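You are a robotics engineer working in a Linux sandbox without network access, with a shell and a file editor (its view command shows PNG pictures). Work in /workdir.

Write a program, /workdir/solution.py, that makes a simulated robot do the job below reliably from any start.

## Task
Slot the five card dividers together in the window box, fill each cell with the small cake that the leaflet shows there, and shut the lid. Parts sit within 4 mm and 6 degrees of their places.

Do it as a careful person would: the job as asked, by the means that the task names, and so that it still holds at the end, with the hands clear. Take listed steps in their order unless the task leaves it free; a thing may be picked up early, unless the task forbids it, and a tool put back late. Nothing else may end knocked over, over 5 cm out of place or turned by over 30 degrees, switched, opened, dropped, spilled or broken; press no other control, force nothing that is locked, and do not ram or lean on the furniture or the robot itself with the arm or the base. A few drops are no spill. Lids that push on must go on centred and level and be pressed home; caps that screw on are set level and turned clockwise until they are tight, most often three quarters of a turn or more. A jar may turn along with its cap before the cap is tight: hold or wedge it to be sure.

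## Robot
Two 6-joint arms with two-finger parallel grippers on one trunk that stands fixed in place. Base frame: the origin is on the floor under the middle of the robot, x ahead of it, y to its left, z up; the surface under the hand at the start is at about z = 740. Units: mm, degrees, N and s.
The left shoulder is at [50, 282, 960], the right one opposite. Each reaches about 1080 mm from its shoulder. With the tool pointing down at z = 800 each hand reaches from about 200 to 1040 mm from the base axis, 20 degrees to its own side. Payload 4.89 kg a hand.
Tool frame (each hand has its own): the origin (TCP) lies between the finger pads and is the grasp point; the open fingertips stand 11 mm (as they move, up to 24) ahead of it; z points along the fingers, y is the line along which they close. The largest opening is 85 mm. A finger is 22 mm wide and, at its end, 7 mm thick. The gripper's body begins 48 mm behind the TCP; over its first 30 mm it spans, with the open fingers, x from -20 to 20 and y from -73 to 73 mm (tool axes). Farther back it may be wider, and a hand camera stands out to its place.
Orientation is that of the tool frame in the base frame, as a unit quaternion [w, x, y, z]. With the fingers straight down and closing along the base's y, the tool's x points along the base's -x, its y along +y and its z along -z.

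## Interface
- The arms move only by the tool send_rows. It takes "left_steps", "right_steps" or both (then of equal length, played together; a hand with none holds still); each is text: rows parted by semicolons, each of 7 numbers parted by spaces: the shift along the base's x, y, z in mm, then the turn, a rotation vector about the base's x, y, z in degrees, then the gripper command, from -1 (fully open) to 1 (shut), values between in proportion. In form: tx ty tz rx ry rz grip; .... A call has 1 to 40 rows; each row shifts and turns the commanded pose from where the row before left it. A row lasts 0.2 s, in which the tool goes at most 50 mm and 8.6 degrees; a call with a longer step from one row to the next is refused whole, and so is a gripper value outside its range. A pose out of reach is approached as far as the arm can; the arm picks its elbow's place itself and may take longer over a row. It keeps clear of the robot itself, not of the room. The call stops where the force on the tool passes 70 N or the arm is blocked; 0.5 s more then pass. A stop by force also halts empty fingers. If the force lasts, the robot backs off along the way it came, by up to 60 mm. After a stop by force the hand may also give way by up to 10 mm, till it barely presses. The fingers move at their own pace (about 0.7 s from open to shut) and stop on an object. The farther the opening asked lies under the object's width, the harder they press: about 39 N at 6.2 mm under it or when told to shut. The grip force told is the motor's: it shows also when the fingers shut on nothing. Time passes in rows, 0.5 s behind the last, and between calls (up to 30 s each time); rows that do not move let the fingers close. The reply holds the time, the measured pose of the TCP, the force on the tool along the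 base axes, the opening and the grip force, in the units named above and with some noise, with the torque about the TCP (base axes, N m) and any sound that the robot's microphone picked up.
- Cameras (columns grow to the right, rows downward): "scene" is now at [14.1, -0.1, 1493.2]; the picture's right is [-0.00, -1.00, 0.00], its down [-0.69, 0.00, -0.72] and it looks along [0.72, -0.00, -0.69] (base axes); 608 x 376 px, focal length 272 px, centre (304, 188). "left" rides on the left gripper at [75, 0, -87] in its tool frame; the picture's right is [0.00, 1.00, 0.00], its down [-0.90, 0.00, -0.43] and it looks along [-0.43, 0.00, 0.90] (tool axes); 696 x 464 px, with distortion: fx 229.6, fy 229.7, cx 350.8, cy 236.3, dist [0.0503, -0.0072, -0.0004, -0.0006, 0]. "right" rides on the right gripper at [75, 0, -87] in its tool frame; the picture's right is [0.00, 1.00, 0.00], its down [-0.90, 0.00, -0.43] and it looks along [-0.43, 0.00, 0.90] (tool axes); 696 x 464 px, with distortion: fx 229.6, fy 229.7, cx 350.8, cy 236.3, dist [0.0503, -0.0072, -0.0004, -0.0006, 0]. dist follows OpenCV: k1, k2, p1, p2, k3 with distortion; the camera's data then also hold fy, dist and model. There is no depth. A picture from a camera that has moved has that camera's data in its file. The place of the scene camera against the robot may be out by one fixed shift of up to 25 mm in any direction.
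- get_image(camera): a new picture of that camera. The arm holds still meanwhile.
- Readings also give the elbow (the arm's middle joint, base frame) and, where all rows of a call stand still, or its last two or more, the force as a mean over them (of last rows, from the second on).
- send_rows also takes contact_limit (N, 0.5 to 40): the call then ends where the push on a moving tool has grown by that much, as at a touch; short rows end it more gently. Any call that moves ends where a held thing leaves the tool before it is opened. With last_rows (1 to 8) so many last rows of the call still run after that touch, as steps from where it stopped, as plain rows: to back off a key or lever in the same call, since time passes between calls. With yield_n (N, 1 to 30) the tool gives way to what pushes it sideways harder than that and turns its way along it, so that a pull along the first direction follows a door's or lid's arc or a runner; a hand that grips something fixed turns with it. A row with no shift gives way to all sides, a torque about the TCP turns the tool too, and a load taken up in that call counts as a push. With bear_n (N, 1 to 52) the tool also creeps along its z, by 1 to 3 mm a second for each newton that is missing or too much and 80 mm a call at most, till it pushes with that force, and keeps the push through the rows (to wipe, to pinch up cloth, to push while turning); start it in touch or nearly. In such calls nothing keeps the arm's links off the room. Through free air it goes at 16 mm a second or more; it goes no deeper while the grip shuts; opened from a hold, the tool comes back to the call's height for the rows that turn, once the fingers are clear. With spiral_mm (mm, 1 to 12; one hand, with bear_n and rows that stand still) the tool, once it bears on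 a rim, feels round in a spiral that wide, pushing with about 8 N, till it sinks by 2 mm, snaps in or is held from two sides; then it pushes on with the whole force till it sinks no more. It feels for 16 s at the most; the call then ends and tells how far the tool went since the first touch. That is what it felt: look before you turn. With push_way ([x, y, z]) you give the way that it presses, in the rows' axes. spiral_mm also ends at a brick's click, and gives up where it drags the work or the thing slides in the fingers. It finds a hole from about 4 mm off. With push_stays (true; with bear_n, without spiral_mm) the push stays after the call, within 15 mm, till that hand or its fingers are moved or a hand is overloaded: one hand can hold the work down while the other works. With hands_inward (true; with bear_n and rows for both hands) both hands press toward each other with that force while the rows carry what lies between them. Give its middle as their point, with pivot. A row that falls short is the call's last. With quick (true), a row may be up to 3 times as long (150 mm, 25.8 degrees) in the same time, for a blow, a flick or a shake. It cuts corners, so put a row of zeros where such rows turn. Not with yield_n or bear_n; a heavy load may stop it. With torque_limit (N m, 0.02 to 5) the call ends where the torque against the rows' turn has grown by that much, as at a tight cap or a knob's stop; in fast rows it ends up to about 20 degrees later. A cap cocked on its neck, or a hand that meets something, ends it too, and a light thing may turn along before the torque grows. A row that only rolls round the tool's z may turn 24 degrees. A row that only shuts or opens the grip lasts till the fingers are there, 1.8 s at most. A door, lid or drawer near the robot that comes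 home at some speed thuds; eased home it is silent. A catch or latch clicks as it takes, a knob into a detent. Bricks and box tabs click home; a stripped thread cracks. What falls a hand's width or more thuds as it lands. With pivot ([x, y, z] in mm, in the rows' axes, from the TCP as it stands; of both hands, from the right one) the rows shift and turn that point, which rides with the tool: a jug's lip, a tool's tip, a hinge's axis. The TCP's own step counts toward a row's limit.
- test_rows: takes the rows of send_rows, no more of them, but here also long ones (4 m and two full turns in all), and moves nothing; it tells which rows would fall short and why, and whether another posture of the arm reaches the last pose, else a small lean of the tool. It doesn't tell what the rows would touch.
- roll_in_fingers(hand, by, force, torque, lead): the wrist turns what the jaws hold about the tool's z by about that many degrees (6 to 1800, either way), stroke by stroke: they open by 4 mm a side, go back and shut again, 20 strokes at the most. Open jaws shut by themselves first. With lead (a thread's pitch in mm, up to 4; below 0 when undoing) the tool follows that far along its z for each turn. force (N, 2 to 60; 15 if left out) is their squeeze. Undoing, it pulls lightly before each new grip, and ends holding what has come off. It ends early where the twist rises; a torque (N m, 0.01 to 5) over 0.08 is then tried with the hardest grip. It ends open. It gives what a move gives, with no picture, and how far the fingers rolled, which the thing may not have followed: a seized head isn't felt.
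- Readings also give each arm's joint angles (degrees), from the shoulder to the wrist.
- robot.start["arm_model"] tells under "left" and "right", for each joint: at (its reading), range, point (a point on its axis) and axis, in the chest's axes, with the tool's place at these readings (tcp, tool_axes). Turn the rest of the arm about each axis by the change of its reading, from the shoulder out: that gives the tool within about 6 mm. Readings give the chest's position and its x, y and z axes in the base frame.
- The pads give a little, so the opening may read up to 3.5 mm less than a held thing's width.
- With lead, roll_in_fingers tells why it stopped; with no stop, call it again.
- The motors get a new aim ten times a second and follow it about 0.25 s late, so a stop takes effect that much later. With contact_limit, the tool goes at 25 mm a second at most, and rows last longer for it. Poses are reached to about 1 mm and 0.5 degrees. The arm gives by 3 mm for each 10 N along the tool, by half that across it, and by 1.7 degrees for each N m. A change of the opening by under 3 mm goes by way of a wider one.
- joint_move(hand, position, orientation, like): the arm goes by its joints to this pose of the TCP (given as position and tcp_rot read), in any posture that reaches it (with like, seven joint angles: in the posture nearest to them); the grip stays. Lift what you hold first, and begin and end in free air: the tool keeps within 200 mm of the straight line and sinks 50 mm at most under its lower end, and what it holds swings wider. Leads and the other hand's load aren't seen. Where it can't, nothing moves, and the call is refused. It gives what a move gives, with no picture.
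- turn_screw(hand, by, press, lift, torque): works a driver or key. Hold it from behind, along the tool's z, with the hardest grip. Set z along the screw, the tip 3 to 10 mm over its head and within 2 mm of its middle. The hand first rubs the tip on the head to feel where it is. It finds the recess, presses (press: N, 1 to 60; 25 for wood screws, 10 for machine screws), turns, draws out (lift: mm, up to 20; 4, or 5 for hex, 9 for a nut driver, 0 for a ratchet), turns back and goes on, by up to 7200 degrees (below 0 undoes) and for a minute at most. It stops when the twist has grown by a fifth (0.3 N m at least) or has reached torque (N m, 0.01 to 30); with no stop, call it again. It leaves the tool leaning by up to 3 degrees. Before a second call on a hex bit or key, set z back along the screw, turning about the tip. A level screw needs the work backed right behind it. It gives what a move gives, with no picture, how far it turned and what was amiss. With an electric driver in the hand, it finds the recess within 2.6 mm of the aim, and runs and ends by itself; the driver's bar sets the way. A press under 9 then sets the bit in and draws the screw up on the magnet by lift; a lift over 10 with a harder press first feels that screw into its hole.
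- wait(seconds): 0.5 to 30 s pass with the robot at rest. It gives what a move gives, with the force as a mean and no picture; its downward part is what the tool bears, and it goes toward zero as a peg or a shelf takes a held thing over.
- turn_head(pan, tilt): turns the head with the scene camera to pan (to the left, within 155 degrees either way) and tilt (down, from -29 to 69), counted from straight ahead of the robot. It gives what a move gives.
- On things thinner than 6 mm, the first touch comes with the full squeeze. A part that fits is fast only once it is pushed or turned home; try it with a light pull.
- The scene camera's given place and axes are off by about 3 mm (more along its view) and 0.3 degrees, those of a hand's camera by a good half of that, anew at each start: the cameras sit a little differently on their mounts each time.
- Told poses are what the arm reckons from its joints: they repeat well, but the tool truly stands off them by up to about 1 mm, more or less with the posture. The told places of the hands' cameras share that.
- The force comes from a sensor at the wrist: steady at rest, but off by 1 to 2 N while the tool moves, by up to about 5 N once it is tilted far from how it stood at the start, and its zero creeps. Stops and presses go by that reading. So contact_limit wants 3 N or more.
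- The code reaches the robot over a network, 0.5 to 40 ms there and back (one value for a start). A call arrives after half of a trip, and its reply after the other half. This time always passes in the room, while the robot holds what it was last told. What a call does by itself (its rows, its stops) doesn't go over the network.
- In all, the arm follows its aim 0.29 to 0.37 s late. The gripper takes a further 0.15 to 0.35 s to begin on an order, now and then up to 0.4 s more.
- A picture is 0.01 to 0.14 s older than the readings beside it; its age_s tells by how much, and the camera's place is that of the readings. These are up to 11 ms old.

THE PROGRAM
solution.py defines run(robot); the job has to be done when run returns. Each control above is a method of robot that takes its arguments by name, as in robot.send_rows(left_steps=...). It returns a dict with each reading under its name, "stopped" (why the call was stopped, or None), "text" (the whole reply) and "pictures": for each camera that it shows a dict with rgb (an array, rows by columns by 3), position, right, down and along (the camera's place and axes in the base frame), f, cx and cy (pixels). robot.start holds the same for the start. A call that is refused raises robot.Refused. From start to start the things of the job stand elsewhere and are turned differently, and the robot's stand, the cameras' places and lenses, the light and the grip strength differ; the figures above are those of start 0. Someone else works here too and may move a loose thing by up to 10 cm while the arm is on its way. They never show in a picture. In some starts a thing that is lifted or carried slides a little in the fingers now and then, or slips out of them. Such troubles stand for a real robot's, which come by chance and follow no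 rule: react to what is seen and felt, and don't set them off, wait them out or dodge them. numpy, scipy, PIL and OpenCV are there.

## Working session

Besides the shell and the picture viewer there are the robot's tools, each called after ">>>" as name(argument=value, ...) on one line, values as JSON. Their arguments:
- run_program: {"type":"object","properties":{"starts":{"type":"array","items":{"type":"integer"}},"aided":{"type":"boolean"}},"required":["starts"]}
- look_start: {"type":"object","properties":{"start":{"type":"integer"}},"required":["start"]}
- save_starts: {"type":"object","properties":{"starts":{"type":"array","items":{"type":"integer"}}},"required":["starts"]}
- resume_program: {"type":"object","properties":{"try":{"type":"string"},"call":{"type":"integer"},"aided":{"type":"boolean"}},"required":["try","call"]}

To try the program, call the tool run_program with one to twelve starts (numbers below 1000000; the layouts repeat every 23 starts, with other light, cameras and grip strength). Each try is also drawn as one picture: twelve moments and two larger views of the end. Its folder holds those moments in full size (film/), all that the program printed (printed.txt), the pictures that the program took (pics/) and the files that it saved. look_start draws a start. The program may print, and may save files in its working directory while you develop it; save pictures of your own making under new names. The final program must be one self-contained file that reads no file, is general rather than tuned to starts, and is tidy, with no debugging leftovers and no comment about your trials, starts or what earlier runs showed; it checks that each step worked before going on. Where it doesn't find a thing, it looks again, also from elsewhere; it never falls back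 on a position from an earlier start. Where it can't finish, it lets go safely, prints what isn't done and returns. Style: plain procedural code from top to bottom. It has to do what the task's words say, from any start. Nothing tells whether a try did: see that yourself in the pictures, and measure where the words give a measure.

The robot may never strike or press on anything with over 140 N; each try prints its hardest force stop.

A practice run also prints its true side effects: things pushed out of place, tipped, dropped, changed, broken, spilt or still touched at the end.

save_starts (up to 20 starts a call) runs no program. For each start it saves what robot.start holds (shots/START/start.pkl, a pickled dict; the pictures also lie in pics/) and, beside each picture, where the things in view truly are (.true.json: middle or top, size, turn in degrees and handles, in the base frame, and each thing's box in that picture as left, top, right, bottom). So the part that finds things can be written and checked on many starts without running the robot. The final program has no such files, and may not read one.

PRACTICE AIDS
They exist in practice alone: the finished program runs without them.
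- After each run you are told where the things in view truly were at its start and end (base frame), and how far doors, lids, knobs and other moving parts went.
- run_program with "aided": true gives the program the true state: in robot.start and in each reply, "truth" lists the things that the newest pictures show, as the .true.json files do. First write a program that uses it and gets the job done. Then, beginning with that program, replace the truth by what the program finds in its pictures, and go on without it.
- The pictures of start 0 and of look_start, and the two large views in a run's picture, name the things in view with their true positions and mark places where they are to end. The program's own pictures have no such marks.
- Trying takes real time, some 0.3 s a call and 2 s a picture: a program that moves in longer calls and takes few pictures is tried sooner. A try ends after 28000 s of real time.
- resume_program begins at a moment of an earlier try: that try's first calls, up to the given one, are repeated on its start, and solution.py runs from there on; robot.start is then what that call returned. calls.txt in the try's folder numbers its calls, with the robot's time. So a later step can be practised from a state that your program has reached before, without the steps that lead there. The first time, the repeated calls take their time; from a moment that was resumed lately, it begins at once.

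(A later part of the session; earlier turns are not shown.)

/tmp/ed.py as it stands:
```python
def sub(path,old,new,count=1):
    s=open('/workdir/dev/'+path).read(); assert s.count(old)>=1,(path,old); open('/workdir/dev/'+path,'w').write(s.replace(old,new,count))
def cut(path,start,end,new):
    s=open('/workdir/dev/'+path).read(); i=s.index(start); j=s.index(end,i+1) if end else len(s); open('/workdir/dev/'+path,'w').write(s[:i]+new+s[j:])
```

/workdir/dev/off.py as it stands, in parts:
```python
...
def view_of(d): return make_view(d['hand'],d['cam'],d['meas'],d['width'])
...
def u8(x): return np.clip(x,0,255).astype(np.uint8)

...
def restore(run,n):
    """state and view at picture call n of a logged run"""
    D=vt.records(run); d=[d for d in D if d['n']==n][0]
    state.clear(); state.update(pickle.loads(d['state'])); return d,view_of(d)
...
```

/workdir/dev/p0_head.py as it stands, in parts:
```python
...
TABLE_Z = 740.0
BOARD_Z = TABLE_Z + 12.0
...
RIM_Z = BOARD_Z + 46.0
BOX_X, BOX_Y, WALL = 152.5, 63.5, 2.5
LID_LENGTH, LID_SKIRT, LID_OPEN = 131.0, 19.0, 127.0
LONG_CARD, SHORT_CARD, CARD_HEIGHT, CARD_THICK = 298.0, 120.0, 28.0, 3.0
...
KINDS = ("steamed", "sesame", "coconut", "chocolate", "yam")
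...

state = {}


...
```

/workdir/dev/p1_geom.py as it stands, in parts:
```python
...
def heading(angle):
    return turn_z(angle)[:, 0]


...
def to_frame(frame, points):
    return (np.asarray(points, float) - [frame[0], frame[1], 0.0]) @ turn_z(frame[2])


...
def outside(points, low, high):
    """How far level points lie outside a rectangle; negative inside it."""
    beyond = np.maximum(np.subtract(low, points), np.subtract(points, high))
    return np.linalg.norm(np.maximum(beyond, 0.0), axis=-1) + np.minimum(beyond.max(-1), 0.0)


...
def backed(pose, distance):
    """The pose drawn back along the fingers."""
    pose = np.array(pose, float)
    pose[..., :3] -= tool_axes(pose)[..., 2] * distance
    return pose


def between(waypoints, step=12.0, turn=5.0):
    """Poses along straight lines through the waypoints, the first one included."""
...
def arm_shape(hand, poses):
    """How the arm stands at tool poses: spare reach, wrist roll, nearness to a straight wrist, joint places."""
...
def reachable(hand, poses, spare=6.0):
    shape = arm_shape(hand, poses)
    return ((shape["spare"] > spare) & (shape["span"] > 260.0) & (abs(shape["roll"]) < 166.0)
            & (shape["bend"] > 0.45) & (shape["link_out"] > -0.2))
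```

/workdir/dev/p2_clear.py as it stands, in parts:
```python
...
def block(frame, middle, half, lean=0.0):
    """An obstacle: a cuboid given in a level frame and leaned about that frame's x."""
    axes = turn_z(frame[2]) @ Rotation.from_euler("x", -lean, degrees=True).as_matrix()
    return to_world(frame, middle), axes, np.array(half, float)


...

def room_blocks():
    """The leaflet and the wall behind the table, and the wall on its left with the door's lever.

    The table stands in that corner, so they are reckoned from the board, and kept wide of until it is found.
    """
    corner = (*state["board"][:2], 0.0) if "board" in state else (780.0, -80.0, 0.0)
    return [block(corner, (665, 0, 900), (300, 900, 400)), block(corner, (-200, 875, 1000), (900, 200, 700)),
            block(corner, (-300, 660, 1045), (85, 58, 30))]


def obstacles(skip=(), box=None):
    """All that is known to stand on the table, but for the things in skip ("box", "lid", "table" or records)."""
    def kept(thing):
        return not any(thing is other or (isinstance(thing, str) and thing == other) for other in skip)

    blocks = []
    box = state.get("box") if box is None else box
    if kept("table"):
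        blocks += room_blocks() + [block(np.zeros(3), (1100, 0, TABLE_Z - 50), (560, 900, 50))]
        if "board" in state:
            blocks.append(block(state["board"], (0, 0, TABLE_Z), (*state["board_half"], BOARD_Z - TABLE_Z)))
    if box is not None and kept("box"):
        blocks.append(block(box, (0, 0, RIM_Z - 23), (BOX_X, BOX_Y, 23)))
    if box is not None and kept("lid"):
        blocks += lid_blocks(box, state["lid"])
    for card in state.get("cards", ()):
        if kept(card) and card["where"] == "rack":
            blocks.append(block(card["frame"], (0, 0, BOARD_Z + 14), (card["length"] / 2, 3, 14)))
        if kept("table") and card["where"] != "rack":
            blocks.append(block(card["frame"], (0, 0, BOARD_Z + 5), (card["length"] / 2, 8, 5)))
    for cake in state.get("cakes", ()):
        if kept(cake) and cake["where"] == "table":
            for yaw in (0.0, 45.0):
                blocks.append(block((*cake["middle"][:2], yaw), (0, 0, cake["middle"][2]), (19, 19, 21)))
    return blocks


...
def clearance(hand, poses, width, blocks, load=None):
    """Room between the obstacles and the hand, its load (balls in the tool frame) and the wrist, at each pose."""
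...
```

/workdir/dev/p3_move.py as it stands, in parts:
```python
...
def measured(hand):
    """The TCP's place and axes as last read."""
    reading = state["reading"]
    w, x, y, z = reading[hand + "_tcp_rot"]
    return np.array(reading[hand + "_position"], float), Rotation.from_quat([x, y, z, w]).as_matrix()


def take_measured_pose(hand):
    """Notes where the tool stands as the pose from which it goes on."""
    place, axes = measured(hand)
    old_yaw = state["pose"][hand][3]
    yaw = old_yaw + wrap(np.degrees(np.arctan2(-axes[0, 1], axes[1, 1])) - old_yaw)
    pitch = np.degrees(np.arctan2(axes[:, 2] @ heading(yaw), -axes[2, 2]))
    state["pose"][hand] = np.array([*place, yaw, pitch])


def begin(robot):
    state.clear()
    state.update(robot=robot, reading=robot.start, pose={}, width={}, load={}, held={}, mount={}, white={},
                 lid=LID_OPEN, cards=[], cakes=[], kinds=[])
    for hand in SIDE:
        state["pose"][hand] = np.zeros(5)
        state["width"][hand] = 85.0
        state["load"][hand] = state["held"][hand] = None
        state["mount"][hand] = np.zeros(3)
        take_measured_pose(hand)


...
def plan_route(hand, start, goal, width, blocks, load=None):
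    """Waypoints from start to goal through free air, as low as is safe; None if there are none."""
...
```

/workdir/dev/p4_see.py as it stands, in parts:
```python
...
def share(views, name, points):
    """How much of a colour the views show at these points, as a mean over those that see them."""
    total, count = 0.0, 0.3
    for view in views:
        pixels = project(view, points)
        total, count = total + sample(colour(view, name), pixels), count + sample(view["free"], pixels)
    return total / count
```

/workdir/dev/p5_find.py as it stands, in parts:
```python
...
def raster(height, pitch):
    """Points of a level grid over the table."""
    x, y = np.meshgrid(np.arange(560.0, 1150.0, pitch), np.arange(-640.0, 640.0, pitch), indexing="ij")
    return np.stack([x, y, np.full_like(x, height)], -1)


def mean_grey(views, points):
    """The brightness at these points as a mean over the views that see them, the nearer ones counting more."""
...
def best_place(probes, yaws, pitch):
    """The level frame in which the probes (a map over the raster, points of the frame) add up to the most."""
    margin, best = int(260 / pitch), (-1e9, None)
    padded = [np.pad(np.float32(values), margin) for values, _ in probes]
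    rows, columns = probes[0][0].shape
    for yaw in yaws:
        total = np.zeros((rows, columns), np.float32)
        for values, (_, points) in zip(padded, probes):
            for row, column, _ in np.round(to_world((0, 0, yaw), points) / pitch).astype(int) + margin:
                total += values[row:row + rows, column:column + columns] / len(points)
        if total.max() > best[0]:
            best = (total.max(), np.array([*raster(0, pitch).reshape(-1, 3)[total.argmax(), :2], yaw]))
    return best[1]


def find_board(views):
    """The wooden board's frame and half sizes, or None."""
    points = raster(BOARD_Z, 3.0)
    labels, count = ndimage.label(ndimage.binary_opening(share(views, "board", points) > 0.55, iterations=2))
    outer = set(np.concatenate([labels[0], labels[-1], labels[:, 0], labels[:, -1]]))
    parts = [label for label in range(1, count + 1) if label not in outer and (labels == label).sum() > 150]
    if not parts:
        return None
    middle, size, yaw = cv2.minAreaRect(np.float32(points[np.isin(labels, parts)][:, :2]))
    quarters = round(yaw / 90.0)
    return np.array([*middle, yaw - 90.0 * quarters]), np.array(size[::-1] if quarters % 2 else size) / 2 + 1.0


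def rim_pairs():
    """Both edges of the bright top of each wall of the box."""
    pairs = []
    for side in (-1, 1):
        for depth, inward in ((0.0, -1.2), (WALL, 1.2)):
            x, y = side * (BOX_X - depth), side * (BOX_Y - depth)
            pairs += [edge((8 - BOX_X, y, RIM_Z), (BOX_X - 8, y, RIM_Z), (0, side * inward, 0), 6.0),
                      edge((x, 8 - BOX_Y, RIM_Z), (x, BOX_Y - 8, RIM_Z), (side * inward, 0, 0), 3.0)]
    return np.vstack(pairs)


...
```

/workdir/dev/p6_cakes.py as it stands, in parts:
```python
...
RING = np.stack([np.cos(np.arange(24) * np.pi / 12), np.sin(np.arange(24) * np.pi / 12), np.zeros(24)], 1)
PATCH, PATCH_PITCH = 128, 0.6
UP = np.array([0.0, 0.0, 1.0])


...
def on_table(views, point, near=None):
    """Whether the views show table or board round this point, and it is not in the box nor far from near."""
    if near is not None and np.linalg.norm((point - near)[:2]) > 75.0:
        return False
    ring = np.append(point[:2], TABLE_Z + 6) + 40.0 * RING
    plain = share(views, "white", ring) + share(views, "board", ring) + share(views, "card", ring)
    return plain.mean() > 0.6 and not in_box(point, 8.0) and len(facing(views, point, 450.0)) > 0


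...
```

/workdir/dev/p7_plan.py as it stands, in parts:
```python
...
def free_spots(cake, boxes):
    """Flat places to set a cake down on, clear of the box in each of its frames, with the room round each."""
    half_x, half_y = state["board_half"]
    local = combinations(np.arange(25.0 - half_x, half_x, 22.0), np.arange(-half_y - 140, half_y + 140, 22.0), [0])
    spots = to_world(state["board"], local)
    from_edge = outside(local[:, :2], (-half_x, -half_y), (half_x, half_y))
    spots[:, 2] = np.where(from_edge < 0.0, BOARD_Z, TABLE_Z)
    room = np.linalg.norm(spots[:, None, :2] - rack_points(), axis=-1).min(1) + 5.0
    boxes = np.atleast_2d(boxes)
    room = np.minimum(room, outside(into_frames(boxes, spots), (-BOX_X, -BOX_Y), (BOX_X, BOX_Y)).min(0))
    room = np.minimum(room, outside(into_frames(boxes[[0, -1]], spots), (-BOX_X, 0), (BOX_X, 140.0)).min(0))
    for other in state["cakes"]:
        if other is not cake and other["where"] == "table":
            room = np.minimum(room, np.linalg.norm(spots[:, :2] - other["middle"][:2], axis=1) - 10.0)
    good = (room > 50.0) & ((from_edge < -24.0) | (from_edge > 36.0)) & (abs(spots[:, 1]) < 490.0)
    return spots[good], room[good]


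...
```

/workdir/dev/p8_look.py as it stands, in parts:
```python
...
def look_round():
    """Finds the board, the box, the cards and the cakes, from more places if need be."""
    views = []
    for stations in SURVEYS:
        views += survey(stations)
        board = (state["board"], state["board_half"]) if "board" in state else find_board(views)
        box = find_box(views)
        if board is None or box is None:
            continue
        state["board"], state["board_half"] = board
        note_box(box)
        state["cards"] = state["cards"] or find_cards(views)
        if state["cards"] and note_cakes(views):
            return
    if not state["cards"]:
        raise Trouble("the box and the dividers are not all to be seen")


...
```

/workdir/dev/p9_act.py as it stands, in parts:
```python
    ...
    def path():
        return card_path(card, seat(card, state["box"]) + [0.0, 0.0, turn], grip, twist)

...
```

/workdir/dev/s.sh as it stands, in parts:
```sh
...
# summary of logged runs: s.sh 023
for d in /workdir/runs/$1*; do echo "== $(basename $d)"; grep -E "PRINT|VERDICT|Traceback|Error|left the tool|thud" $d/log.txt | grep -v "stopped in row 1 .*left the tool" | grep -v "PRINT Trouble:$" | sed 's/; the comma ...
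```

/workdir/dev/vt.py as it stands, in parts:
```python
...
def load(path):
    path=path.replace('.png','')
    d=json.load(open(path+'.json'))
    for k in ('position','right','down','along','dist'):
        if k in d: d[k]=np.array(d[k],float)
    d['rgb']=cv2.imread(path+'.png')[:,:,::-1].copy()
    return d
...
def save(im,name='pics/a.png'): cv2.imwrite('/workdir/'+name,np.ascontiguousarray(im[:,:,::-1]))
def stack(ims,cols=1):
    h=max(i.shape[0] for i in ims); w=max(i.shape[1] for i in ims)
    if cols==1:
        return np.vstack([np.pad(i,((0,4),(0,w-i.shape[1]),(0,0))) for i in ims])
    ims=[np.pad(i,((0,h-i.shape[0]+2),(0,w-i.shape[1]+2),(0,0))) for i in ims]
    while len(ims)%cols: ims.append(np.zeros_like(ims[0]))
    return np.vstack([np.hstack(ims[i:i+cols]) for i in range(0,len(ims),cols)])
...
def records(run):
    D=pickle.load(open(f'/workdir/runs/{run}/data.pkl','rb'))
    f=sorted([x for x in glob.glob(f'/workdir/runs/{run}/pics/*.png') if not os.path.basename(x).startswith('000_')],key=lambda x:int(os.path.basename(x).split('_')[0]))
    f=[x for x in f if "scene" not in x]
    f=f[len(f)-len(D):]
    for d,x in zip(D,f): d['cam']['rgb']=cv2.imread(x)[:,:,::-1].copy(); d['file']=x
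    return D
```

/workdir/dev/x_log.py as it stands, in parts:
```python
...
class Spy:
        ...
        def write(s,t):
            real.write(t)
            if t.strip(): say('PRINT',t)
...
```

```bash
cd /workdir; grep -nE "Trouble" runs/029_start136/log.txt | head -3; awk 'NR>=1' runs/029_start136/log.txt | grep -vE "follow_cake|^ +<" | sed -n 22,75p | cut -c1-220 | sed 's/; the commanded pose is now the measured one//'
```

```text
47: 135   286  PRINT Trouble:
79: 196   438  PRINT Trouble:
159: 367   778  PRINT Trouble:
 108   202   = inspect None <coconut [741.6 155.6 771. ] t0 q0.80 table>TRUE(cocon [742. 155. 771.] yaw53 t0)
 108   202  drag_box [ 758. -101.   34.]
 112   232   fit_frame 1 [898.6 -50.   83.9] moved [-1.1 -0.9 -0.1] q0.66 TRUE(windo [899. -49. 775.] yaw84 t0)
 114   243   rows right [ 947.3 -171.9  808.9] F [-0.3 -0.1  0. ] w 24.6 g 0.0 
 121   264   fit_frame 1 [ 758.  -102.    33.8] moved [-0.  -1.  -0.2] q0.65 TRUE(windo [ 759. -101.  775.] yaw34 t0)
 121   265  take_card <card 0 [ 788.4 -260.    -0.1] rack> right [ 0.  0. -0.]
 124   270   fit_frame 1 [ 785.8 -260.2    0. ] moved [-2.6 -0.1  0.1] q0.41 TRUE(long  [ 788. -260.  766.] yaw0 t0)
 128   274   rows right [ 788.7 -260.6  790.9] F [ 0.1  0.  -0.2] w 17.9 g 0.1 
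 132   280  lower_card <card 0 [ 788.4 -260.2   -0.1] hand> right [ 0.  0. -0.] 0.00 -1.00
 135   286   INHAND long divider [1.2 0.2 0.1] tilt 0
 135   286   fit_frame 1 [ 757.7 -101.6   34.9] moved [-0.3  0.5  1.1] q0.05 TRUE(long  [ 757. -102.  828.] yaw18 t0)
 135   286  PRINT Trouble:
 135   286  PRINT the box is not where it was
 135   286  free_hand left
 136   287  free_hand right
 139   295   rows right [ 788.6 -260.1  796.7] F [0.2 0.3 2.3] w 2.3 g 24.0 STOP stopped in row 20 (right hand): the force on the tool changed by as much as was asked; the commanded pose now lies on the row's line, as fa
 141   297  look_round
 167   353   fit_frame 4 [790.5 -50.   37.4] moved [-3.5 -1.  -0.1] q0.46 
 167   357   = note_cakes True 
 167   357  take_card <card 0 [ 788.4 -260.2   -0.1] rack> right [ 0.  0. -0.]
 170   363   fit_frame 1 [ 784.7 -261.6   -0.6] moved [-3.7 -1.4 -0.5] q0.42 TRUE(long  [ 788. -261.  772.] yaw0 t5)
 174   368   rows right [ 788.5 -261.7  790.7] F [ 0.3 -0.1  0.1] w 18.3 g 0.0 
 178   374  lower_card <card 0 [ 788.4 -261.6   -0.1] hand> right [ 0.  0. -0.] 0.00 -1.00
 181   381   INHAND long divider [ 1.3  0.1 -6.4] tilt 2
 181   381   fit_frame 1 [789.6 -50.   37.2] moved [-0.8 -0.1 -0.2] q0.59 TRUE(windo [790. -50. 775.] yaw37 t0) TRUE(long  [789. -50. 835.] yaw21 t2)
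 183   385   rows right [789.5 -50.8 830. ] F [0.1 0.  0. ] w 2.3 g 24.6 
 186   389   INHAND long divider [ 0.6  0.2 -6. ] tilt 2
 186   389   fit_frame 1 [788.7 -49.7  37.5] moved [-0.9  0.3  0.3] q0.56 TRUE(windo [790. -50. 775.] yaw37 t0) TRUE(long  [789. -50. 811.] yaw38 t2)
 188   394   rows right [789.1 -49.5 819.2] F [ 0.3  0.  -0.7] w 2.3 g 24.3 STOP stopped in row 10 (right hand): the force on the tool changed by as much as was asked; the commanded pose now lies on the row's line, as fa
 190   401   rows right [788.  -49.  808.5] F [0.7 0.  0.2] w 2.3 g 24.1 STOP stopped in row 17 (right hand): the force on the tool changed by as much as was asked; the commanded pose now lies on the row's line, as far a
 192   411   rows right [789.3 -49.8 808.5] F [0.1 0.3 0.3] w 2.3 g 24.5 STOP stopped in row 18 (right hand): the force on the tool changed by as much as was asked; the commanded pose now lies on the row's line, as far a
 194   423   rows right [787.6 -47.2 808.6] F [ 0.2  0.  -0.1] w 2.3 g 24.6 STOP stopped in row 18 (right hand): the force on the tool changed by as much as was asked; the commanded pose now lies on the row's line, as fa
 196   438   rows right [791.4 -51.4 803. ] F [ 0.1  0.1 -0.5] w 2.3 g 24.1 STOP stopped in row 21 (right hand): the force on the tool changed by as much as was asked; the commanded pose now lies on the row's line, as fa
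 196   438  PRINT Trouble:
 196   438  PRINT the divider does not find its slots
 196   438  free_hand left
 197   440  free_hand right
 200   451   rows right [ 788.9 -261.1  790.6] F [ 0.  -0.1 -0.3] w 2.3 g 24.9 
 202   454  look_round
 228   489   fit_frame 4 [790.8 -50.9  37.2] moved [-6.2 -4.9 -0.3] q0.45 
 228   492   = note_cakes True 
 228   492  take_card <card 0 [ 788.4 -261.6   -0.1] rack> right [ 0.  0. -0.]
 231   497   fit_frame 1 [ 785.5 -260.9   -0.1] moved [-2.9  0.7 -0. ] q0.42 TRUE(long  [ 788. -261.  766.] yaw0 t0)
 235   509   rows right [ 788.6 -261.1  790.6] F [ 0.4 -0.1 -0.1] w 17.9 g 0.1 
 239   514  lower_card <card 0 [ 788.4 -260.9   -0.1] hand> right [ 0.  0. -0.] 0.00 -1.00
 242   518   INHAND long divider [0.4 0.4 0.2] tilt 0
 242   518   fit_frame 1 [790.5 -49.6  37. ] moved [-0.3  1.3 -0.2] q0.59 TRUE(windo [790. -51. 775.] yaw37 t0) TRUE(long  [790. -51. 828.] yaw22 t0)
 244   521   rows right [790.3 -50.  829.7] F [ 0.4 -0.2  0. ] w 2.3 g 24.2 
 247   524   INHAND long divider [ 1.   0.7 -0.1] tilt 0
 247   524   fit_frame 1 [790.4 -49.7  37.1] moved [-0.1 -0.   0.1] q0.58 TRUE(windo [790. -51. 775.] yaw37 t0) TRUE(long  [789. -50. 805.] yaw37 t0)
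 249   531   rows right [790.6 -50.  793.5] F [ 0.7 -0.3  0.1] w 2.3 g 23.8 STOP stopped in row 26 (right hand): the force on the tool changed by as much as was asked; the commanded pose now lies on the row's line, as fa
 253   534  fit_frame 1 [789.7 -49.5  36.9] moved [-0.7  0.1 -0.2] q0.59 TRUE(windo [790. -51. 775.] yaw37 t0) TRUE(long  [790. -51. 769.] yaw37 t0)
 253   534  take_card <card -90 [ 713.3 -297.9   -0.1] rack> right [20.  0. -0.]
 256   537   fit_frame 1 [ 712.9 -298.1    0.2] moved [-0.4 -0.2  0.3] q0.48 TRUE(short [ 713. -298.  766.] yaw0 t0)
```

```bash
cd /workdir; f() { sed 's/; the commanded pose .*//; s/stopped in row//' | cut -c1-200; }; sed -n 150,168p runs/029_start136/log.txt | f; echo; echo 135; grep -n PRINT runs/029_start135/log.txt | head -3 | f; grep -B9 -A9 "robot's body" runs/029_start135/log.txt | head -24 | f
```

```text
 349   753   rows right [873.3 -14.4 793.6] F [ 0.  -0.3 -0.1] w 2.3 g 24.3 STOP  26 (right hand): the force on the tool changed by as much as was asked
 353   758  fit_frame 1 [788.9 -52.   36.6] moved [-0.1  0.  -0.1] q0.56 TRUE(windo [790. -51. 775.] yaw37 t0) TRUE(long  [789. -52. 769.] yaw37 t0) TRUE(short [765. -70. 769.] yaw-53 t1)
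 353   758  fill_cell 0
 353   758   take_cake <steamed [677.2 184.3 771. ] t0 q0.77 table> left [674.7 184.3 794.2   0.    6. ]
 357   765    = follow_cake [-0.5  0.3  0.   0.   0. ] <steamed [676.7 184.6 771. ] t0 q0.77 table>TRUE(steam [677. 185. 771.] yaw32 t0)
 360   768    = follow_cake [ 0.2 -0.3  0.   0.   0. ] <steamed [676.9 184.3 771. ] t0 q0.77 table>TRUE(steam [677. 185. 771.] yaw32 t0)
 366   776    = lift_cake None w 39.4 g 0.0
 366   776   lower_cake <steamed [676.9 184.3 771. ] t0 q0.77 hand> left 0
 367   778    rows left [674.9 185.  834.3] F [-0.7  0.4 -0.9] w 39.4 g 0.2 STOP  1 (left hand): the held thing left the tool
 367   778  PRINT Trouble:
 367   778  PRINT the left hand was stopped:  1 (left hand): the held thing left the tool
 367   778  free_hand left
 375   784  free_hand right
 376   785  look_round
 376   785  PRINT Not done:
 376   785  PRINT the left hand finds no way to [ 740.  380. 1010.    0.   10.]
 376   785  Traceback (most recent call last):
  File "solution.py", line 1890, in run
    _run(Spy(robot))

135
98: 235   501  PRINT Trouble:
99: 235   501  PRINT the left hand was stopped:  5 (left hand): the arm was blocked (arm near the robot's body)
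101: 237   504  PRINT Not done:
 207   456   shift_cake <None [777.5 364.1 759. ] t180 q0.53 table> [[ 736.3  -39.9 -139.2]]
 216   476    = inspect None <None [777.7 363.9 759. ] t180 q0.47 table>TRUE(steam [779. 365. 759.] yaw84 t180)
 216   476    = plan_shift [left, [768.5 361.4 772.2  15.   36. ], [ 640.6  253.3  779.9 -145.   -68. ]] 
 216   476    take_cake <None [777.7 363.9 759. ] t180 q0.47 table> left [768.5 361.4 772.2  15.   36. ]
 219   480     = follow_cake [-0.  0.  0.  0.  0.] <None [777.7 363.9 759. ] t180 q0.47 table>TRUE(steam [779. 365. 759.] yaw84 t180)
 222   482     = follow_cake [ 0. -0. -0.  0.  0.] <None [777.7 363.9 759. ] t180 q0.47 table>TRUE(steam [779. 365. 759.] yaw84 t180)
 228   486     = lift_cake None w 40.0 g 0.6
 228   486    put_cake <None [777.7 363.9 759. ] t180 q0.47 hand> left [ 640.6  253.3  779.9 -145.   -68. ]
 232   497     rows left [640.8 253.2 780.5] F [ 2.1 -0.7 -0.5] w 40.0 g 0.8 
 235   501     rows left [594.4 218.  832.4] F [ 2.2 -0.6 -0.3] w 85.3 g 0.0 STOP  5 (left hand): the arm was blocked (arm near the robot's body)
 235   501  PRINT Trouble:
 235   501  PRINT the left hand was stopped:  5 (left hand): the arm was blocked (arm near the robot's body)
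 235   501  free_hand left
 237   504  PRINT Not done:
 237   504  PRINT the left hand was stopped: it fell short
 238   509  Traceback (most recent call last):
  File "solution.py", line 1890, in run
    _run(Spy(robot))
    ~~~~^^^^^^^^^^^^
  File "solution.py", line 1798, in run
    travel(hand, rest_pose(hand), alone=False)
```

```bash
cd /workdir; f() { sed 's/; the commanded pose .*//; s/stopped in row//; s/the force on the tool changed by as much as was asked/touch/' | cut -c1-200; }; grep -B14 "does not find its slots" runs/029_start138/log.txt | f; echo; grep -B9 "does not go down" runs/029_start138/log.txt | f
```

```text
 218   482   fit_frame 1 [ 696.3 -259.8    0.1] moved [-2.3  1.1  0. ] q0.47 TRUE(short [ 698. -260.  766.] yaw0 t0)
 222   485   rows right [ 682.3 -260.1  790.2] F [ 0.9 -0.1  1.7] w 18.1 g 0.1 
 226   491  lower_card <card 90 [ 698.6 -259.8    0.1] hand> right [-20.   0.  -8.] 0.00 -1.00
 230   512   INHAND short divider [-0.9  0.1 12.1] tilt 0
 230   512   fit_frame 1 [699.9 167.  115.6] moved [ 1.6 -0.9 -0. ] q0.62 TRUE(windo [699. 169. 775.] yaw115 t0) TRUE(long  [699. 168. 769.] yaw-65 t0) TRUE(short [712. 141. 769.] yaw26 t0)
 232   515   rows right [678.1 248.1 829.7] F [-0.2  0.9 -0.7] w 2.5 g 35.1 
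 235   519   INHAND short divider [-0.4  0.2 12.1] tilt 0
 235   519   fit_frame 1 [701.2 167.7 115.3] moved [ 1.3  0.7 -0.3] q0.58 TRUE(windo [699. 169. 775.] yaw115 t0) TRUE(long  [700. 169. 769.] yaw-65 t0) TRUE(short [712. 141. 769.] yaw25 t0)
 237   525   rows right [676.3 255.9 805.3] F [-0.2  1.4  0.7] w 2.5 g 35.1 STOP  20 (right hand): touch
 239   531   rows right [676.5 254.6 805.3] F [-0.6  0.8  0.2] w 2.5 g 35.2 STOP  21 (right hand): touch
 241   537   rows right [675.7 256.7 805.3] F [0.7 0.9 0.3] w 2.5 g 35.2 STOP  21 (right hand): touch
 243   559   rows right [677.8 252.9 818.7] F [-0.4  0.5  0.6] w 2.5 g 34.6 STOP  11 (right hand): touch
 245   591   rows right [675.2 258.3 818.6] F [0.  1.2 0.9] w 2.5 g 35.0 STOP  12 (right hand): touch
 245   591  PRINT Trouble:
 245   591  PRINT the divider does not find its slots

 569  1114    = follow_cake [0.4 0.3 0.  0.  0. ] <coconut [814.9 -46.4 771. ] t0 q0.66 table>TRUE(cocon [814. -46. 771.] yaw-108 t0)
 572  1116    = follow_cake [-0.1  0.1  0.   0.   0. ] <coconut [814.8 -46.3 771. ] t0 q0.66 table>TRUE(cocon [814. -46. 771.] yaw-108 t0)
 578  1124    = lift_cake None w 40.1 g 0.6
 578  1124   lower_cake <coconut [814.8 -46.3 771. ] t0 q0.66 hand> left 5
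 581  1130    INHAND coconut cake [ 0.  -0.5  0.5] tilt 0
 581  1130    fit_frame 1 [701.2 165.9 115.2] moved [-0.4 -0.5  0.1] q0.60 TRUE(windo [700. 167. 775.] yaw115 t0) TRUE(long  [701. 166. 769.] yaw-65 t0) TRUE(short [713. 139. 769.] yaw25 t2)
 581  1130    fit_level <coconut [730.  179.3 834.5] t0 q0.84 hand> moved [-0.  -0.2  0. ] inbox [ -0.1 -31.8 834.5] TRUE(cocon [730. 179. 834.] yaw-113 t0)
 586  1137    rows left [727.  179.2 814.7] F [-0.7  0.3 -1. ] w 39.5 g 0.0 STOP  9 (left hand): the held thing left the tool
 587  1138  PRINT Trouble:
 587  1138  PRINT the cake does not go down into its cell
```

```bash
cd /workdir; ls runs/029_start135/film | tail -4; cat > /tmp/t.py <<'E'
import sys; sys.path.insert(0,'/workdir/dev')
from off import *
for p in ([640.6,253.3,779.9,-145,-68],[594.4,218,832.4,-145,-68]):
    s=arm_shape('left',np.array(p)); print({k:np.round(v[0],2) for k,v in s.items()})
D=vt.records('029_start135'); print([(d['n'],d['tag'],d['pose']) for d in D[-3:]])
E
python3 /tmp/t.py; tail -8 runs/029_start135/calls.txt
```

```text
08_225s.png
09_267s.png
10_332s.png
11_388s.png
{'spare': np.float64(365.85), 'span': np.float64(451.15), 'roll': np.float64(-151.0), 'bend': np.float64(0.64), 'link_up': np.float64(0.81), 'link_out': np.float64(0.59), 'wrist': array([456.8 , 124.6 , 870.55]), 'inner': array([402.15, 145.52, 789.46]), 'forearm_end': array([447.56, 264.13, 789.46]), 'elbow': array([ 400.77,  289.54, 1177.89])}
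{'spare': np.float64(403.88), 'span': np.float64(413.12), 'roll': np.float64(-144.62), 'bend': np.float64(0.57), 'link_up': np.float64(0.76), 'link_out': np.float64(0.65), 'wrist': array([410.6 ,  89.3 , 923.05]), 'inner': array([352.37, 119.21, 847.45]), 'forearm_end': array([410.39, 232.18, 847.45]), 'elbow': array([ 349.86,  271.14, 1232.85])}
[(216, ['shift_cake', 'inspect', 'views_of'], array([795.92, 332.1 , 880.28, 120.  ,  25.  ])), (219, ['shift_cake', 'take_cake', 'follow_cake'], array([728.73, 350.77, 828.83,  15.  ,  36.  ])), (222, ['shift_cake', 'take_cake', 'follow_cake'], array([751.44, 356.86, 796.47,  15.  ,  36.  ]))]
231 378.5 s send_rows
232 380.3 s send_rows
233 381.8 s send_rows
234 383.4 s send_rows
235 384.9 s send_rows
236 385.7 s send_rows
237 386.8 s send_rows
238 387.6 s send_rows
```

View /workdir/runs/029_start135/film/11_388s.png

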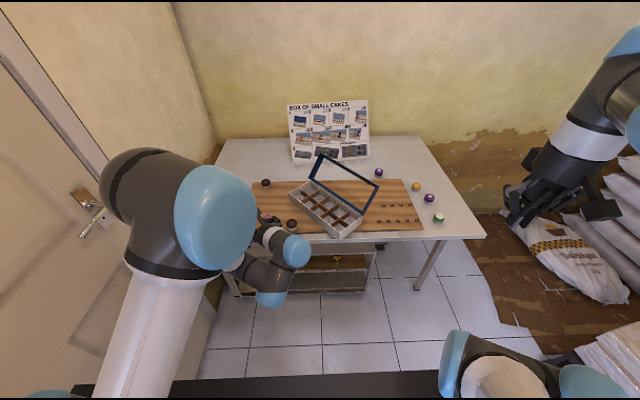

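```bash
cd /workdir; cat > /tmp/t.py <<'E'
import sys; sys.path.insert(0,'/workdir/dev')
from off import *
D=vt.records('029_start133')
state.update(pickle.loads(D[-1]['state']))
print(state['board'],state['board_half'],state['white'],state['mount'])
V=[view_of(d) for d in D]
P=raster(BOARD_Z,1.5)
top=BOARD_Z+CARD_HEIGHT
ims=[]
for vs in (V[:8],V):
    b=share(vs,'board',P); g=mean_grey(vs,raster(top,1.5)); c=share(vs,'card',raster(top-8,1.5))
    ims.append(u8(np.stack([b*255,c*255,0*b],-1))[::-1,::-1]); ims.append(u8(np.stack([g*170]*3,-1))[::-1,::-1])
    print(find_board(vs))
save(stack(ims[:2]+[u8(np.hstack([V[6]['rgb'][:380,100:520],V[7]['rgb'][:380,100:530]]))],1))
E
python3 /tmp/t.py
```

```text
[807.39 -69.01  11.9 ] [228.95 535.85] {'left': array([194.85, 167.26, 151.38], dtype=float32), 'right': array([181.94, 167.  , 154.18], dtype=float32)} {'left': array([ 0.01,  0.24, -0.54]), 'right': array([ 2.44, -1.75,  1.23])}
(array([776.07,  82.38,  -0.29]), array([158.6 , 361.15]))
(array([776.03,  79.89,  -0.26]), array([158.62, 361.12]))
```

View /workdir/pics/a.png

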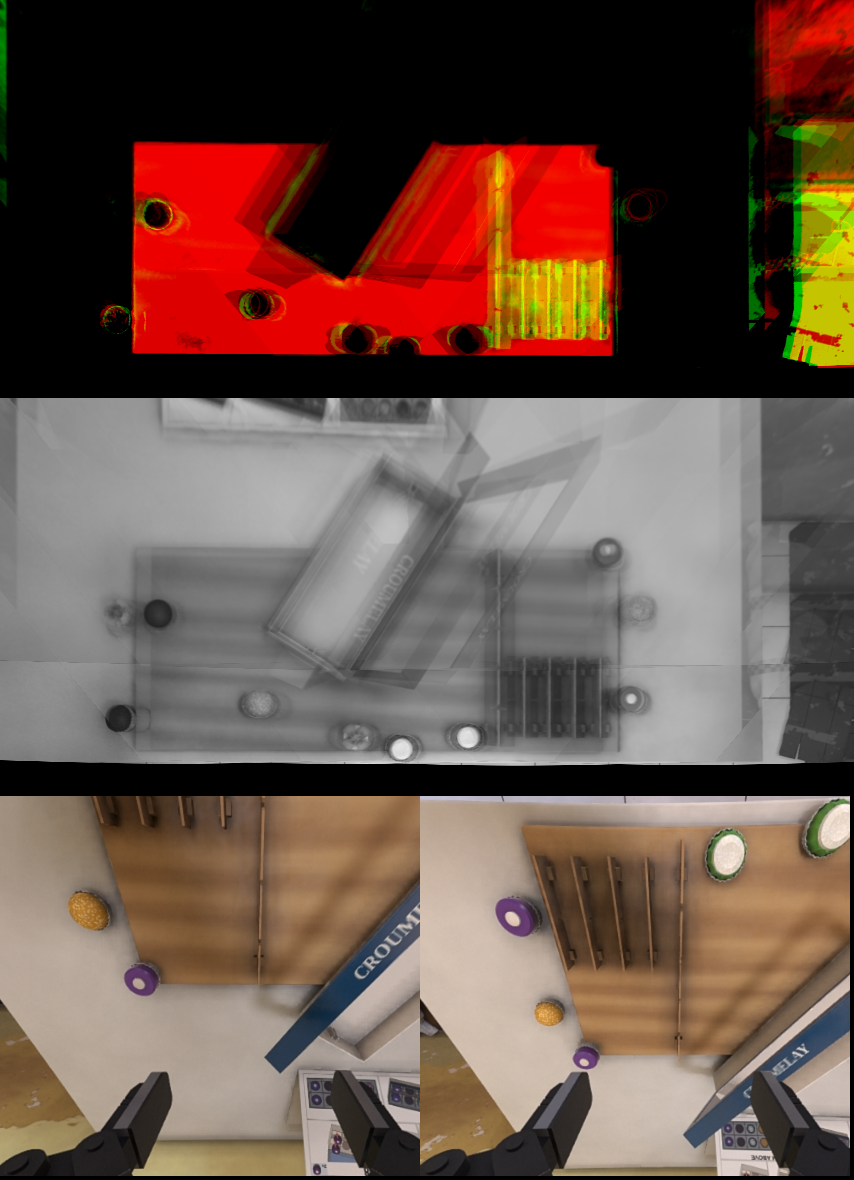

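```bash
cd /workdir; cat > /tmp/t.py <<'E'
import sys; sys.path.insert(0,'/workdir/dev')
from off import *
d,v=restore('029_start136',360)
c=[c for c in state['cakes'] if c['kind']=='steamed' and c['middle'][1]<200][0]; c['where']='lost'
start=backed(np.array([674.9,185,834.3,0,6]),60); goal=np.array([740,380,1010,0,10.])
B=obstacles()
print(clearance('left',[start,goal],85,B), reachable('left',np.array([start,goal])), state['board'])
for b in B:
    r=clearance('left',between([start,goal],15,6),85,[b])
    if r.min()<25: print(np.round(b[0]),b[2],r)
print(plan_route('left',start,goal,85,B))
print(arm_shape('left',start))
E
python3 /tmp/t.py; grep -h "fit_frame 1" runs/029*/log.txt | grep "TRUE(windo" | sed 's/.* q\([0-9.]*\) .*/\1/' | sort -n | awk '{a[NR]=$1} END{print NR,a[1],a[2],a[3],a[5],a[10],a[int(NR/10)],a[int(NR/2)],a[NR]}'; python3 - <<'E'
import json,glob,numpy as np
R=[]
for s in range(23):
    T={}
    for f in glob.glob('/workdir/shots/%d/pics/*.true.json'%s):
        j=json.load(open(f)); j=j if isinstance(j,list) else j.get('things',j)
        for t in j: T[(t['name'],tuple(t.get('centre',t.get('middle',[0]))))]=t
    L=[k[1] for k in T if k[0]=='long divider'][0]
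    for k in T:
        if k[0].split()[-1] in('cake','ball'): R.append((k[1][0]-L[0],k[1][1]-L[1]-190))
R=np.array(R); print(R.min(0),R.max(0))
E
```

```text
[62.21 95.38] [ True  True] [786.5 -71.5   0. ]
[array([ 740.,  380., 1010.,    0.,   10.])]
{'spare': array([276.43]), 'span': array([540.57]), 'roll': array([9.59]), 'bend': array([1.]), 'link_up': array([0.1]), 'link_out': array([0.99]), 'wrist': array([[ 643.33,  185.  , 1134.65]]), 'inner': array([[ 545.27,  201.66, 1124.34]]), 'forearm_end': array([[ 566.54,  326.86, 1124.34]]), 'elbow': array([[ 245.64,  388.47, 1341.01]])}
342 0.33 0.34 0.35 0.36 0.40 0.47 0.58 0.70
[-157. -444.] [238. 440.]
```

```bash
cd /workdir; grep -n "board_half" dev/p*.py | cut -c1-170; cat > /tmp/e1.py <<'E'
exec(open('/tmp/ed.py').read())
import re
sub('p0_head.py','BOX_X, BOX_Y, WALL','BOARD_HALF = np.array([160.0, 360.0])\nBOX_X, BOX_Y, WALL')
# yaw branch
cut('p3_move.py','def take_measured_pose','def begin','''def take_measured_pose(hand):
    """Notes where the tool stands as the pose from which it goes on, with the yaw that the wrist is wound to."""
    place, axes = measured(hand)
    yaw = np.degrees(np.arctan2(-axes[0, 1], axes[1, 1]))
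    pose = np.array([*place, yaw, np.degrees(np.arctan2(axes[:, 2] @ heading(yaw), -axes[2, 2]))])
    pose[3] -= 360.0 * round(arm_shape(hand, pose)["roll"][0] / 360.0)
    state["pose"][hand] = pose


''')
sub('p3_move.py','        state["pose"][hand] = np.zeros(5)\n','')
cut('p2_clear.py','def room_blocks','def obstacles','''def room_blocks():
    """The robot's own base, the leaflet and the wall behind the table, and the wall on its left with the door's lever.

    The table stands in that corner, so the walls are reckoned from the board, and kept wide of until it is found.
    """
    corner = (*state["board"][:2], 0.0) if "board" in state else (780.0, -80.0, 0.0)
    return [block(np.zeros(3), (0, 0, 480), (320, 600, 480)), block(corner, (665, 0, 900), (300, 900, 400)),
            block(corner, (-200, 875, 1000), (900, 200, 700)), block(corner, (-300, 660, 1045), (85, 58, 30))]


''')
sub('p2_clear.py','(*state["board_half"], BOARD_Z - TABLE_Z)','(*BOARD_HALF, BOARD_Z - TABLE_Z)')
cut('p5_find.py','def find_board','def rim_pairs','''def find_board(views):
    """The wooden board's frame, or None."""
    points = raster(BOARD_Z, 3.0)
    wood, square = share(views, "board", points), RING[:, :2] / abs(RING[:, :2]).max(1, keepdims=True)
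    inner, outer = (np.pad(square * (BOARD_HALF + margin), ((0, 0), (0, 1))) for margin in (-12.0, 12.0))
    guess = best_place([(wood, inner), (-wood, outer)], np.arange(-10.0, 11.0, 2.0), 3.0)
    near = outside(to_frame(guess, points)[..., :2], -BOARD_HALF, BOARD_HALF) < 25.0
    points = points[ndimage.binary_opening(wood > 0.55, iterations=2) & near]
    if len(points) < 5000:
        return None
    middle, size, yaw = cv2.minAreaRect(np.float32(points[:, :2]))
    return np.array([*middle, yaw - 90.0 * round(yaw / 90.0)]) if np.allclose(sorted(size), 2 * BOARD_HALF, 0, 25) else None


''')
sub('p5_find.py','margin, best = int(260 / pitch)','margin, best = int(440 / pitch)')
s=open('/workdir/dev/p6_cakes.py').read()
ring=[l for l in s.split('\n') if l.startswith('RING =')][0]+'\n'
s=s.replace(ring,'').replace('UP = np.array([0.0, 0.0, 1.0])\n','').replace('state["board_half"]','BOARD_HALF')
open('/workdir/dev/p6_cakes.py','w').write(s)
sub('p0_head.py','\nstate = {}','UP = np.array([0.0, 0.0, 1.0])\n'+ring+'\nstate = {}')
for f in ('p7_plan.py','p8_look.py'):
    s=open('/workdir/dev/'+f).read()
    s=s.replace('board = (state["board"], state["board_half"]) if "board" in state else find_board(views)','board = state["board"] if "board" in state else find_board(views)').replace('state["board"], state["board_half"] = board','state["board"] = board').replace('state["board_half"]','BOARD_HALF')
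    open('/workdir/dev/'+f,'w').write(s)
sub('p6_cakes.py','''    if near is not None and np.linalg.norm((point - near)[:2]) > 75.0:
        return False
''','''    if near is not None and np.linalg.norm((point - near)[:2]) > 75.0:
        return False
    if outside(to_frame(state["board"], point)[:2], (-200.0, -545.0), (350.0, 545.0)) > 0.0:
        return False
''')
E
python3 /tmp/e1.py; cat > /tmp/t.py <<'E'
import sys; sys.path.insert(0,'/workdir/dev')
from off import *
for run in sorted(glob.glob('/workdir/runs/02[679]*')):
    run=run.split('/')[-1]; D=vt.records(run); state.clear(); state.update(pickle.loads(D[8]['state']))
    V=[view_of(d) for d in D[:8]]; t=time.time(); b=find_board(V)
    L=[t for d in D[:8] for t in d['truth'] if t['name']=='long divider'][0]
    P=[pickle.loads(d['state'])['pose'][d['hand']] for d in D]
    body=min(clearance(d['hand'],d['pose'],85,room_blocks()[:1])[0] for d in D)
    print(run[4:],b,None if b is None else b[:2]-L['centre'][:2],'%.2fs'%(time.time()-t),'body %.0f'%body)
E
python3 /tmp/t.py
```

```text
dev/p2_clear.py:73:            blocks.append(block(state["board"], (0, 0, TABLE_Z), (*state["board_half"], BOARD_Z - TABLE_Z)))
dev/p6_cakes.py:142:    return BOARD_Z if np.all(abs(to_frame(state["board"], point)[:2]) < state["board_half"]) else TABLE_Z
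dev/p7_plan.py:178:    half_x, half_y = state["board_half"]
dev/p7_plan.py:274:    start, (half_x, half_y) = state["box"], state["board_half"]
dev/p7_plan.py:280:    frames = frames[outside(feet, -state["board_half"], state["board_half"]).max(1) < 0.0]
dev/p8_look.py:86:    beyond = abs(local) - state["board_half"]
dev/p8_look.py:116:        board = (state["board"], state["board_half"]) if "board" in state else find_board(views)
dev/p8_look.py:120:        state["board"], state["board_half"] = board
start100 [786.5  27.5   0. ] [ -1.5 187.5] 1.31s body 115
start107 [786.5  30.5  -0. ] [ -1.5 190.5] 0.33s body 85
start112 [786.5 -71.5   0. ] [ -1.5 188.5] 0.84s body 64
start97 [887.  29.   0.] [ -1. 189.] 0.25s body 106
start112 [786.5 -71.5   0. ] [ -1.5 188.5] 0.75s body 64
start115 [773.17  81.61  -0.26] [ -0.83 189.61] 0.34s body 26
start116 [789.5 126.5   0. ] [  1.5 186.5] 0.85s body 68
start117 [779.94 -16.84  -0.52] [  0.94 189.16] 0.27s body 136
start121 [786.5 -71.5   0. ] [ -1.5 188.5] 0.28s body 76
start122 [837.5  78.5   0. ] [ -0.5 188.5] 0.27s body -7
start125 [783.8  -65.32   0.51] [ -2.2  187.68] 0.44s body 142
start129 [786.5  29.    0. ] [ -1.5 189. ] 0.24s body 51
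start125 [783.81 -66.7    0.54] [ -2.19 186.3 ] 0.51s body 84
start130 [786.5  27.5  -0. ] [ -1.5 187.5] 0.25s body 97
start131 [786.5 -22.    0. ] [ -1.5 188. ] 0.59s body 36
start132 [786.5 -71.5   0. ] [ -1.5 188.5] 0.25s body 85
start133 [776.07  82.38  -0.29] [ -0.93 190.38] 0.20s body 194
start134 [786.5  80.    0. ] [ -1.5 190. ] 0.66s body 104
start135 [786.5 -73.    0. ] [ -1.5 187. ] 0.38s body 64
start136 [786.5 -71.5   0. ] [ -1.5 188.5] 0.23s body 88
start137 [786.5 -71.5   0. ] [ -1.5 188.5] 0.28s body 96
start138 [771.5  80.    0. ] [ -2.5 188. ] 1.07s body 28
start139 [786.5 126.5   0. ] [ -1.5 186.5] 0.64s body -28
start140 [780.06 -17.06  -0.52] [  1.06 188.94] 0.26s body 115
```

```bash
cd /workdir; f() { sed 's/; the commanded pose .*//; s/stopped in row//; s/TRUE(windo.*//' | cut -c1-180; }; for s in 125 131; do grep -B6 "has slid in" runs/029_start$s/log.txt | grep -v "Trouble:" | f; done; grep -B5 -A8 "row 6 (left hand): the held" runs/029_start131/log.txt | head -9 | f; grep -B3 -A12 "row 16 (right hand): the held" runs/029_start139/log.txt | head -12 | f;  grep -h "fit_level" runs/029*/log.txt | grep hand | sed 's/.* q\([0-9.]*\) .*/\1/' | sort -n | awk '{a[NR]=$1} END{print NR,a[1],a[2],a[3],a[5],a[10],a[int(NR/2)],a[NR]}'; grep -h "= lift_cake" runs/029*/log.txt | awk '{print $NF}' | sort -n | awk '{a[NR]=$1} END{print NR,a[1],a[2],a[3],a[5],a[10],a[15],a[20],a[int(NR/2)],a[NR]}'
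```

```text
 649  1068    = lift_cake None w 39.9 g 0.9
 649  1068   lower_cake <yam [ 816.9 -162.2  771. ] t0 q0.82 hand> right 8
 652  1074    INHAND yam cake [3.5 0.  0.1] tilt 0
 652  1075    fit_frame 1 [775.8   4.7 -68.5] moved [-0.9  0.   0.1] q0.51 
 652  1075    fit_level <yam [844.7 -92.9 834.5] t0 q0.79 hand> moved [-5.5  1.5  0. ] inbox [116.1  28.4 834.5] TRUE(yam c [847. -93. 834.] yaw-4 t0)
 654  1076  PRINT the cake has slid in the fingers
 587   963    = follow_cake [-0.3 -0.2  0.   0.   0. ] <yam [ 684.3 -134.6  771. ] t0 q0.81 table>TRUE(yam c [ 686. -135.  771.] yaw77 t0)
 593   973    = lift_cake None w 39.1 g 0.0
 593   973   lower_cake <yam [ 684.3 -134.6  771. ] t0 q0.81 hand> right 9
 596   979    fit_frame 1 [833.3 -23.3 -70.6] moved [ 1.6 -0.3  0.1] q0.60 
 596   979    fit_level <yam [ 842.9 -147.   834.7] t0 q0.00 hand> moved [0. 0. 0.] inbox [119.8 -32.  834.7] 
 599   981  PRINT the cake has slid in the fingers
 265   518    take_cake <sesame [764.1 270.  772.1] t76 q0.88 table> left [772.9 277.2 783.8  39.4 -44. ]
 268   549     = follow_cake [ 0. -0. -0.  0.  0.] <sesame [764.1 270.  772.1] t76 q0.88 table>TRUE(sesam [763. 270. 773.] yaw-41 t76)
 271   561     = follow_cake [-0.  0.  0.  0.  0.] <sesame [764.1 270.  772.1] t76 q0.88 table>TRUE(sesam [763. 270. 773.] yaw-41 t76)
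 277   569     = lift_cake None w 40.1 g 0.3
 277   569    put_cake <sesame [764.1 270.  772.1] t76 q0.88 hand> left [690.2 197.5 784.8  39.4  32.4]
 280   577     rows left [690.2 197.4 785.2] F [ 0.6 -1.   0.6] w 40.1 g 0.9 STOP  6 (left hand): the held thing left the tool
 291   592    = inspect None <sesame [696.6 202.1 771. ] t0 q0.92 table>TRUE(sesam [696. 202. 771.] yaw-18 t0)
 291   592   take_cake <steamed [657.5 315.8 771. ] t0 q0.76 table> left [655.1 315.8 794.2   0.    6. ]
 294   597    = follow_cake [ 0.5 -0.1  0.   0.   0. ] <steamed [658.1 315.7 771. ] t0 q0.76 table>TRUE(steam [658. 316. 771.] yaw-146 t0)
 226   442      rows right [ 902.2 -305.2  771.4] F [-3.   0.3  3.1] w 40.0 g 1.2 
 227   443     = lift_cake None w 40.0 g 1.1
 227   443    put_cake <None [ 913.  -302.9  759. ] t180 q0.58 hand> right [ 666.2 -357.1  769.2  -25.   -63. ]
 228   447     rows right [ 751.1 -338.1  859.9] F [ 1.2  0.9 -1.8] w 40.0 g 1.5 STOP  16 (right hand): the held thing left the tool
 228   447  PRINT Trouble:
 228   447  PRINT the right hand was stopped:  16 (right hand): the held thing left the tool
 228   447  free_hand left
 229   455  free_hand right
 232   470   put_cake <None [ 913.  -302.9  759. ] t180 q0.58 hand> right [ 664.7 -375.8  771.3   15.    41. ]
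 235   506    rows right [ 665.  -375.7  771.7] F [-2.9  0.4  3.2] w 40.0 g 1.0 
 239   511  look_round
 265   542   fit_frame 4 [741.3  51.9  -9. ] moved [-10.7   1.9   1. ] q0.52 
74 0.00 0.58 0.58 0.59 0.63 0.83 0.90
117 0.0 0.0 0.1 0.2 0.4 0.5 0.6 0.9 3.3
```

```bash
cd /workdir; cat > /tmp/t.py <<'E'
import sys,re; sys.path.insert(0,'/workdir/dev')
from off import *
R=[]
for f in sorted(glob.glob('/workdir/runs/02[79]*/log.txt')):
    L=open(f).read().split('\n'); V=[l for l in L if 'VERDICT' in l]
    if not V: continue
    tv=[(m[0],float(m[1]),float(m[2])) for m in re.findall(r'(ste|ses|coc|cho|yam)\((-?[\d.]+),(-?[\d.]+),',V[0])]
    box=None
    for l in L:
        m=re.search(r'fit_frame 1 \[([^\]]*)\].*TRUE\(windo \[([^\]]*)\] yaw(-?\d+)',l)
        if 'fit_frame 1' in l: box=(np.array(m.group(1).split(),float),np.array(m.group(2).split(),float)) if m else None
        m=re.search(r'fit_level <(\w+) \[([^\]]*)\] t0 q([\d.]+) cell>.*inbox \[([^\]]*)\] TRUE\(\w+( c)? \[([^\]]*)\]',l)
        if m and box is not None:
            est=np.array(m.group(2).split(),float); tr=np.array(m.group(6).split(),float)
            e=(est-box[0])[:2]-(tr-box[1])[:2]
            R.append((KINDS.index(m.group(1)),*e,float(m.group(3)),*(est-tr)[:2]))
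R=np.array(R); print(len(R))
for k in range(5):
    r=R[R[:,0]==k]; n=np.linalg.norm(r[:,1:3],axis=1); print(KINDS[k],len(r),'mean',r[:,1:3].mean(0),'rms %.2f max %.2f'%(np.sqrt((n**2).mean()),n.max()),'q',r[:,3].min(),np.median(r[:,3]),'abs rms %.2f'%np.sqrt((r[:,4:]**2).sum(1).mean()))
E
python3 /tmp/t.py
```

```text
136
steamed 31 mean [ 0.27 -0.3 ] rms 2.32 max 3.36 q 0.59 0.69 abs rms 2.25
sesame 30 mean [ 1.3  -0.15] rms 1.88 max 4.33 q 0.76 0.84 abs rms 1.84
coconut 27 mean [0.2 0.1] rms 0.89 max 2.19 q 0.71 0.78 abs rms 1.06
chocolate 24 mean [ 0.1  -0.56] rms 1.39 max 2.78 q 0.69 0.8 abs rms 1.30
yam 24 mean [-0.2  -0.21] rms 1.32 max 2.79 q 0.13 0.785 abs rms 1.94
```

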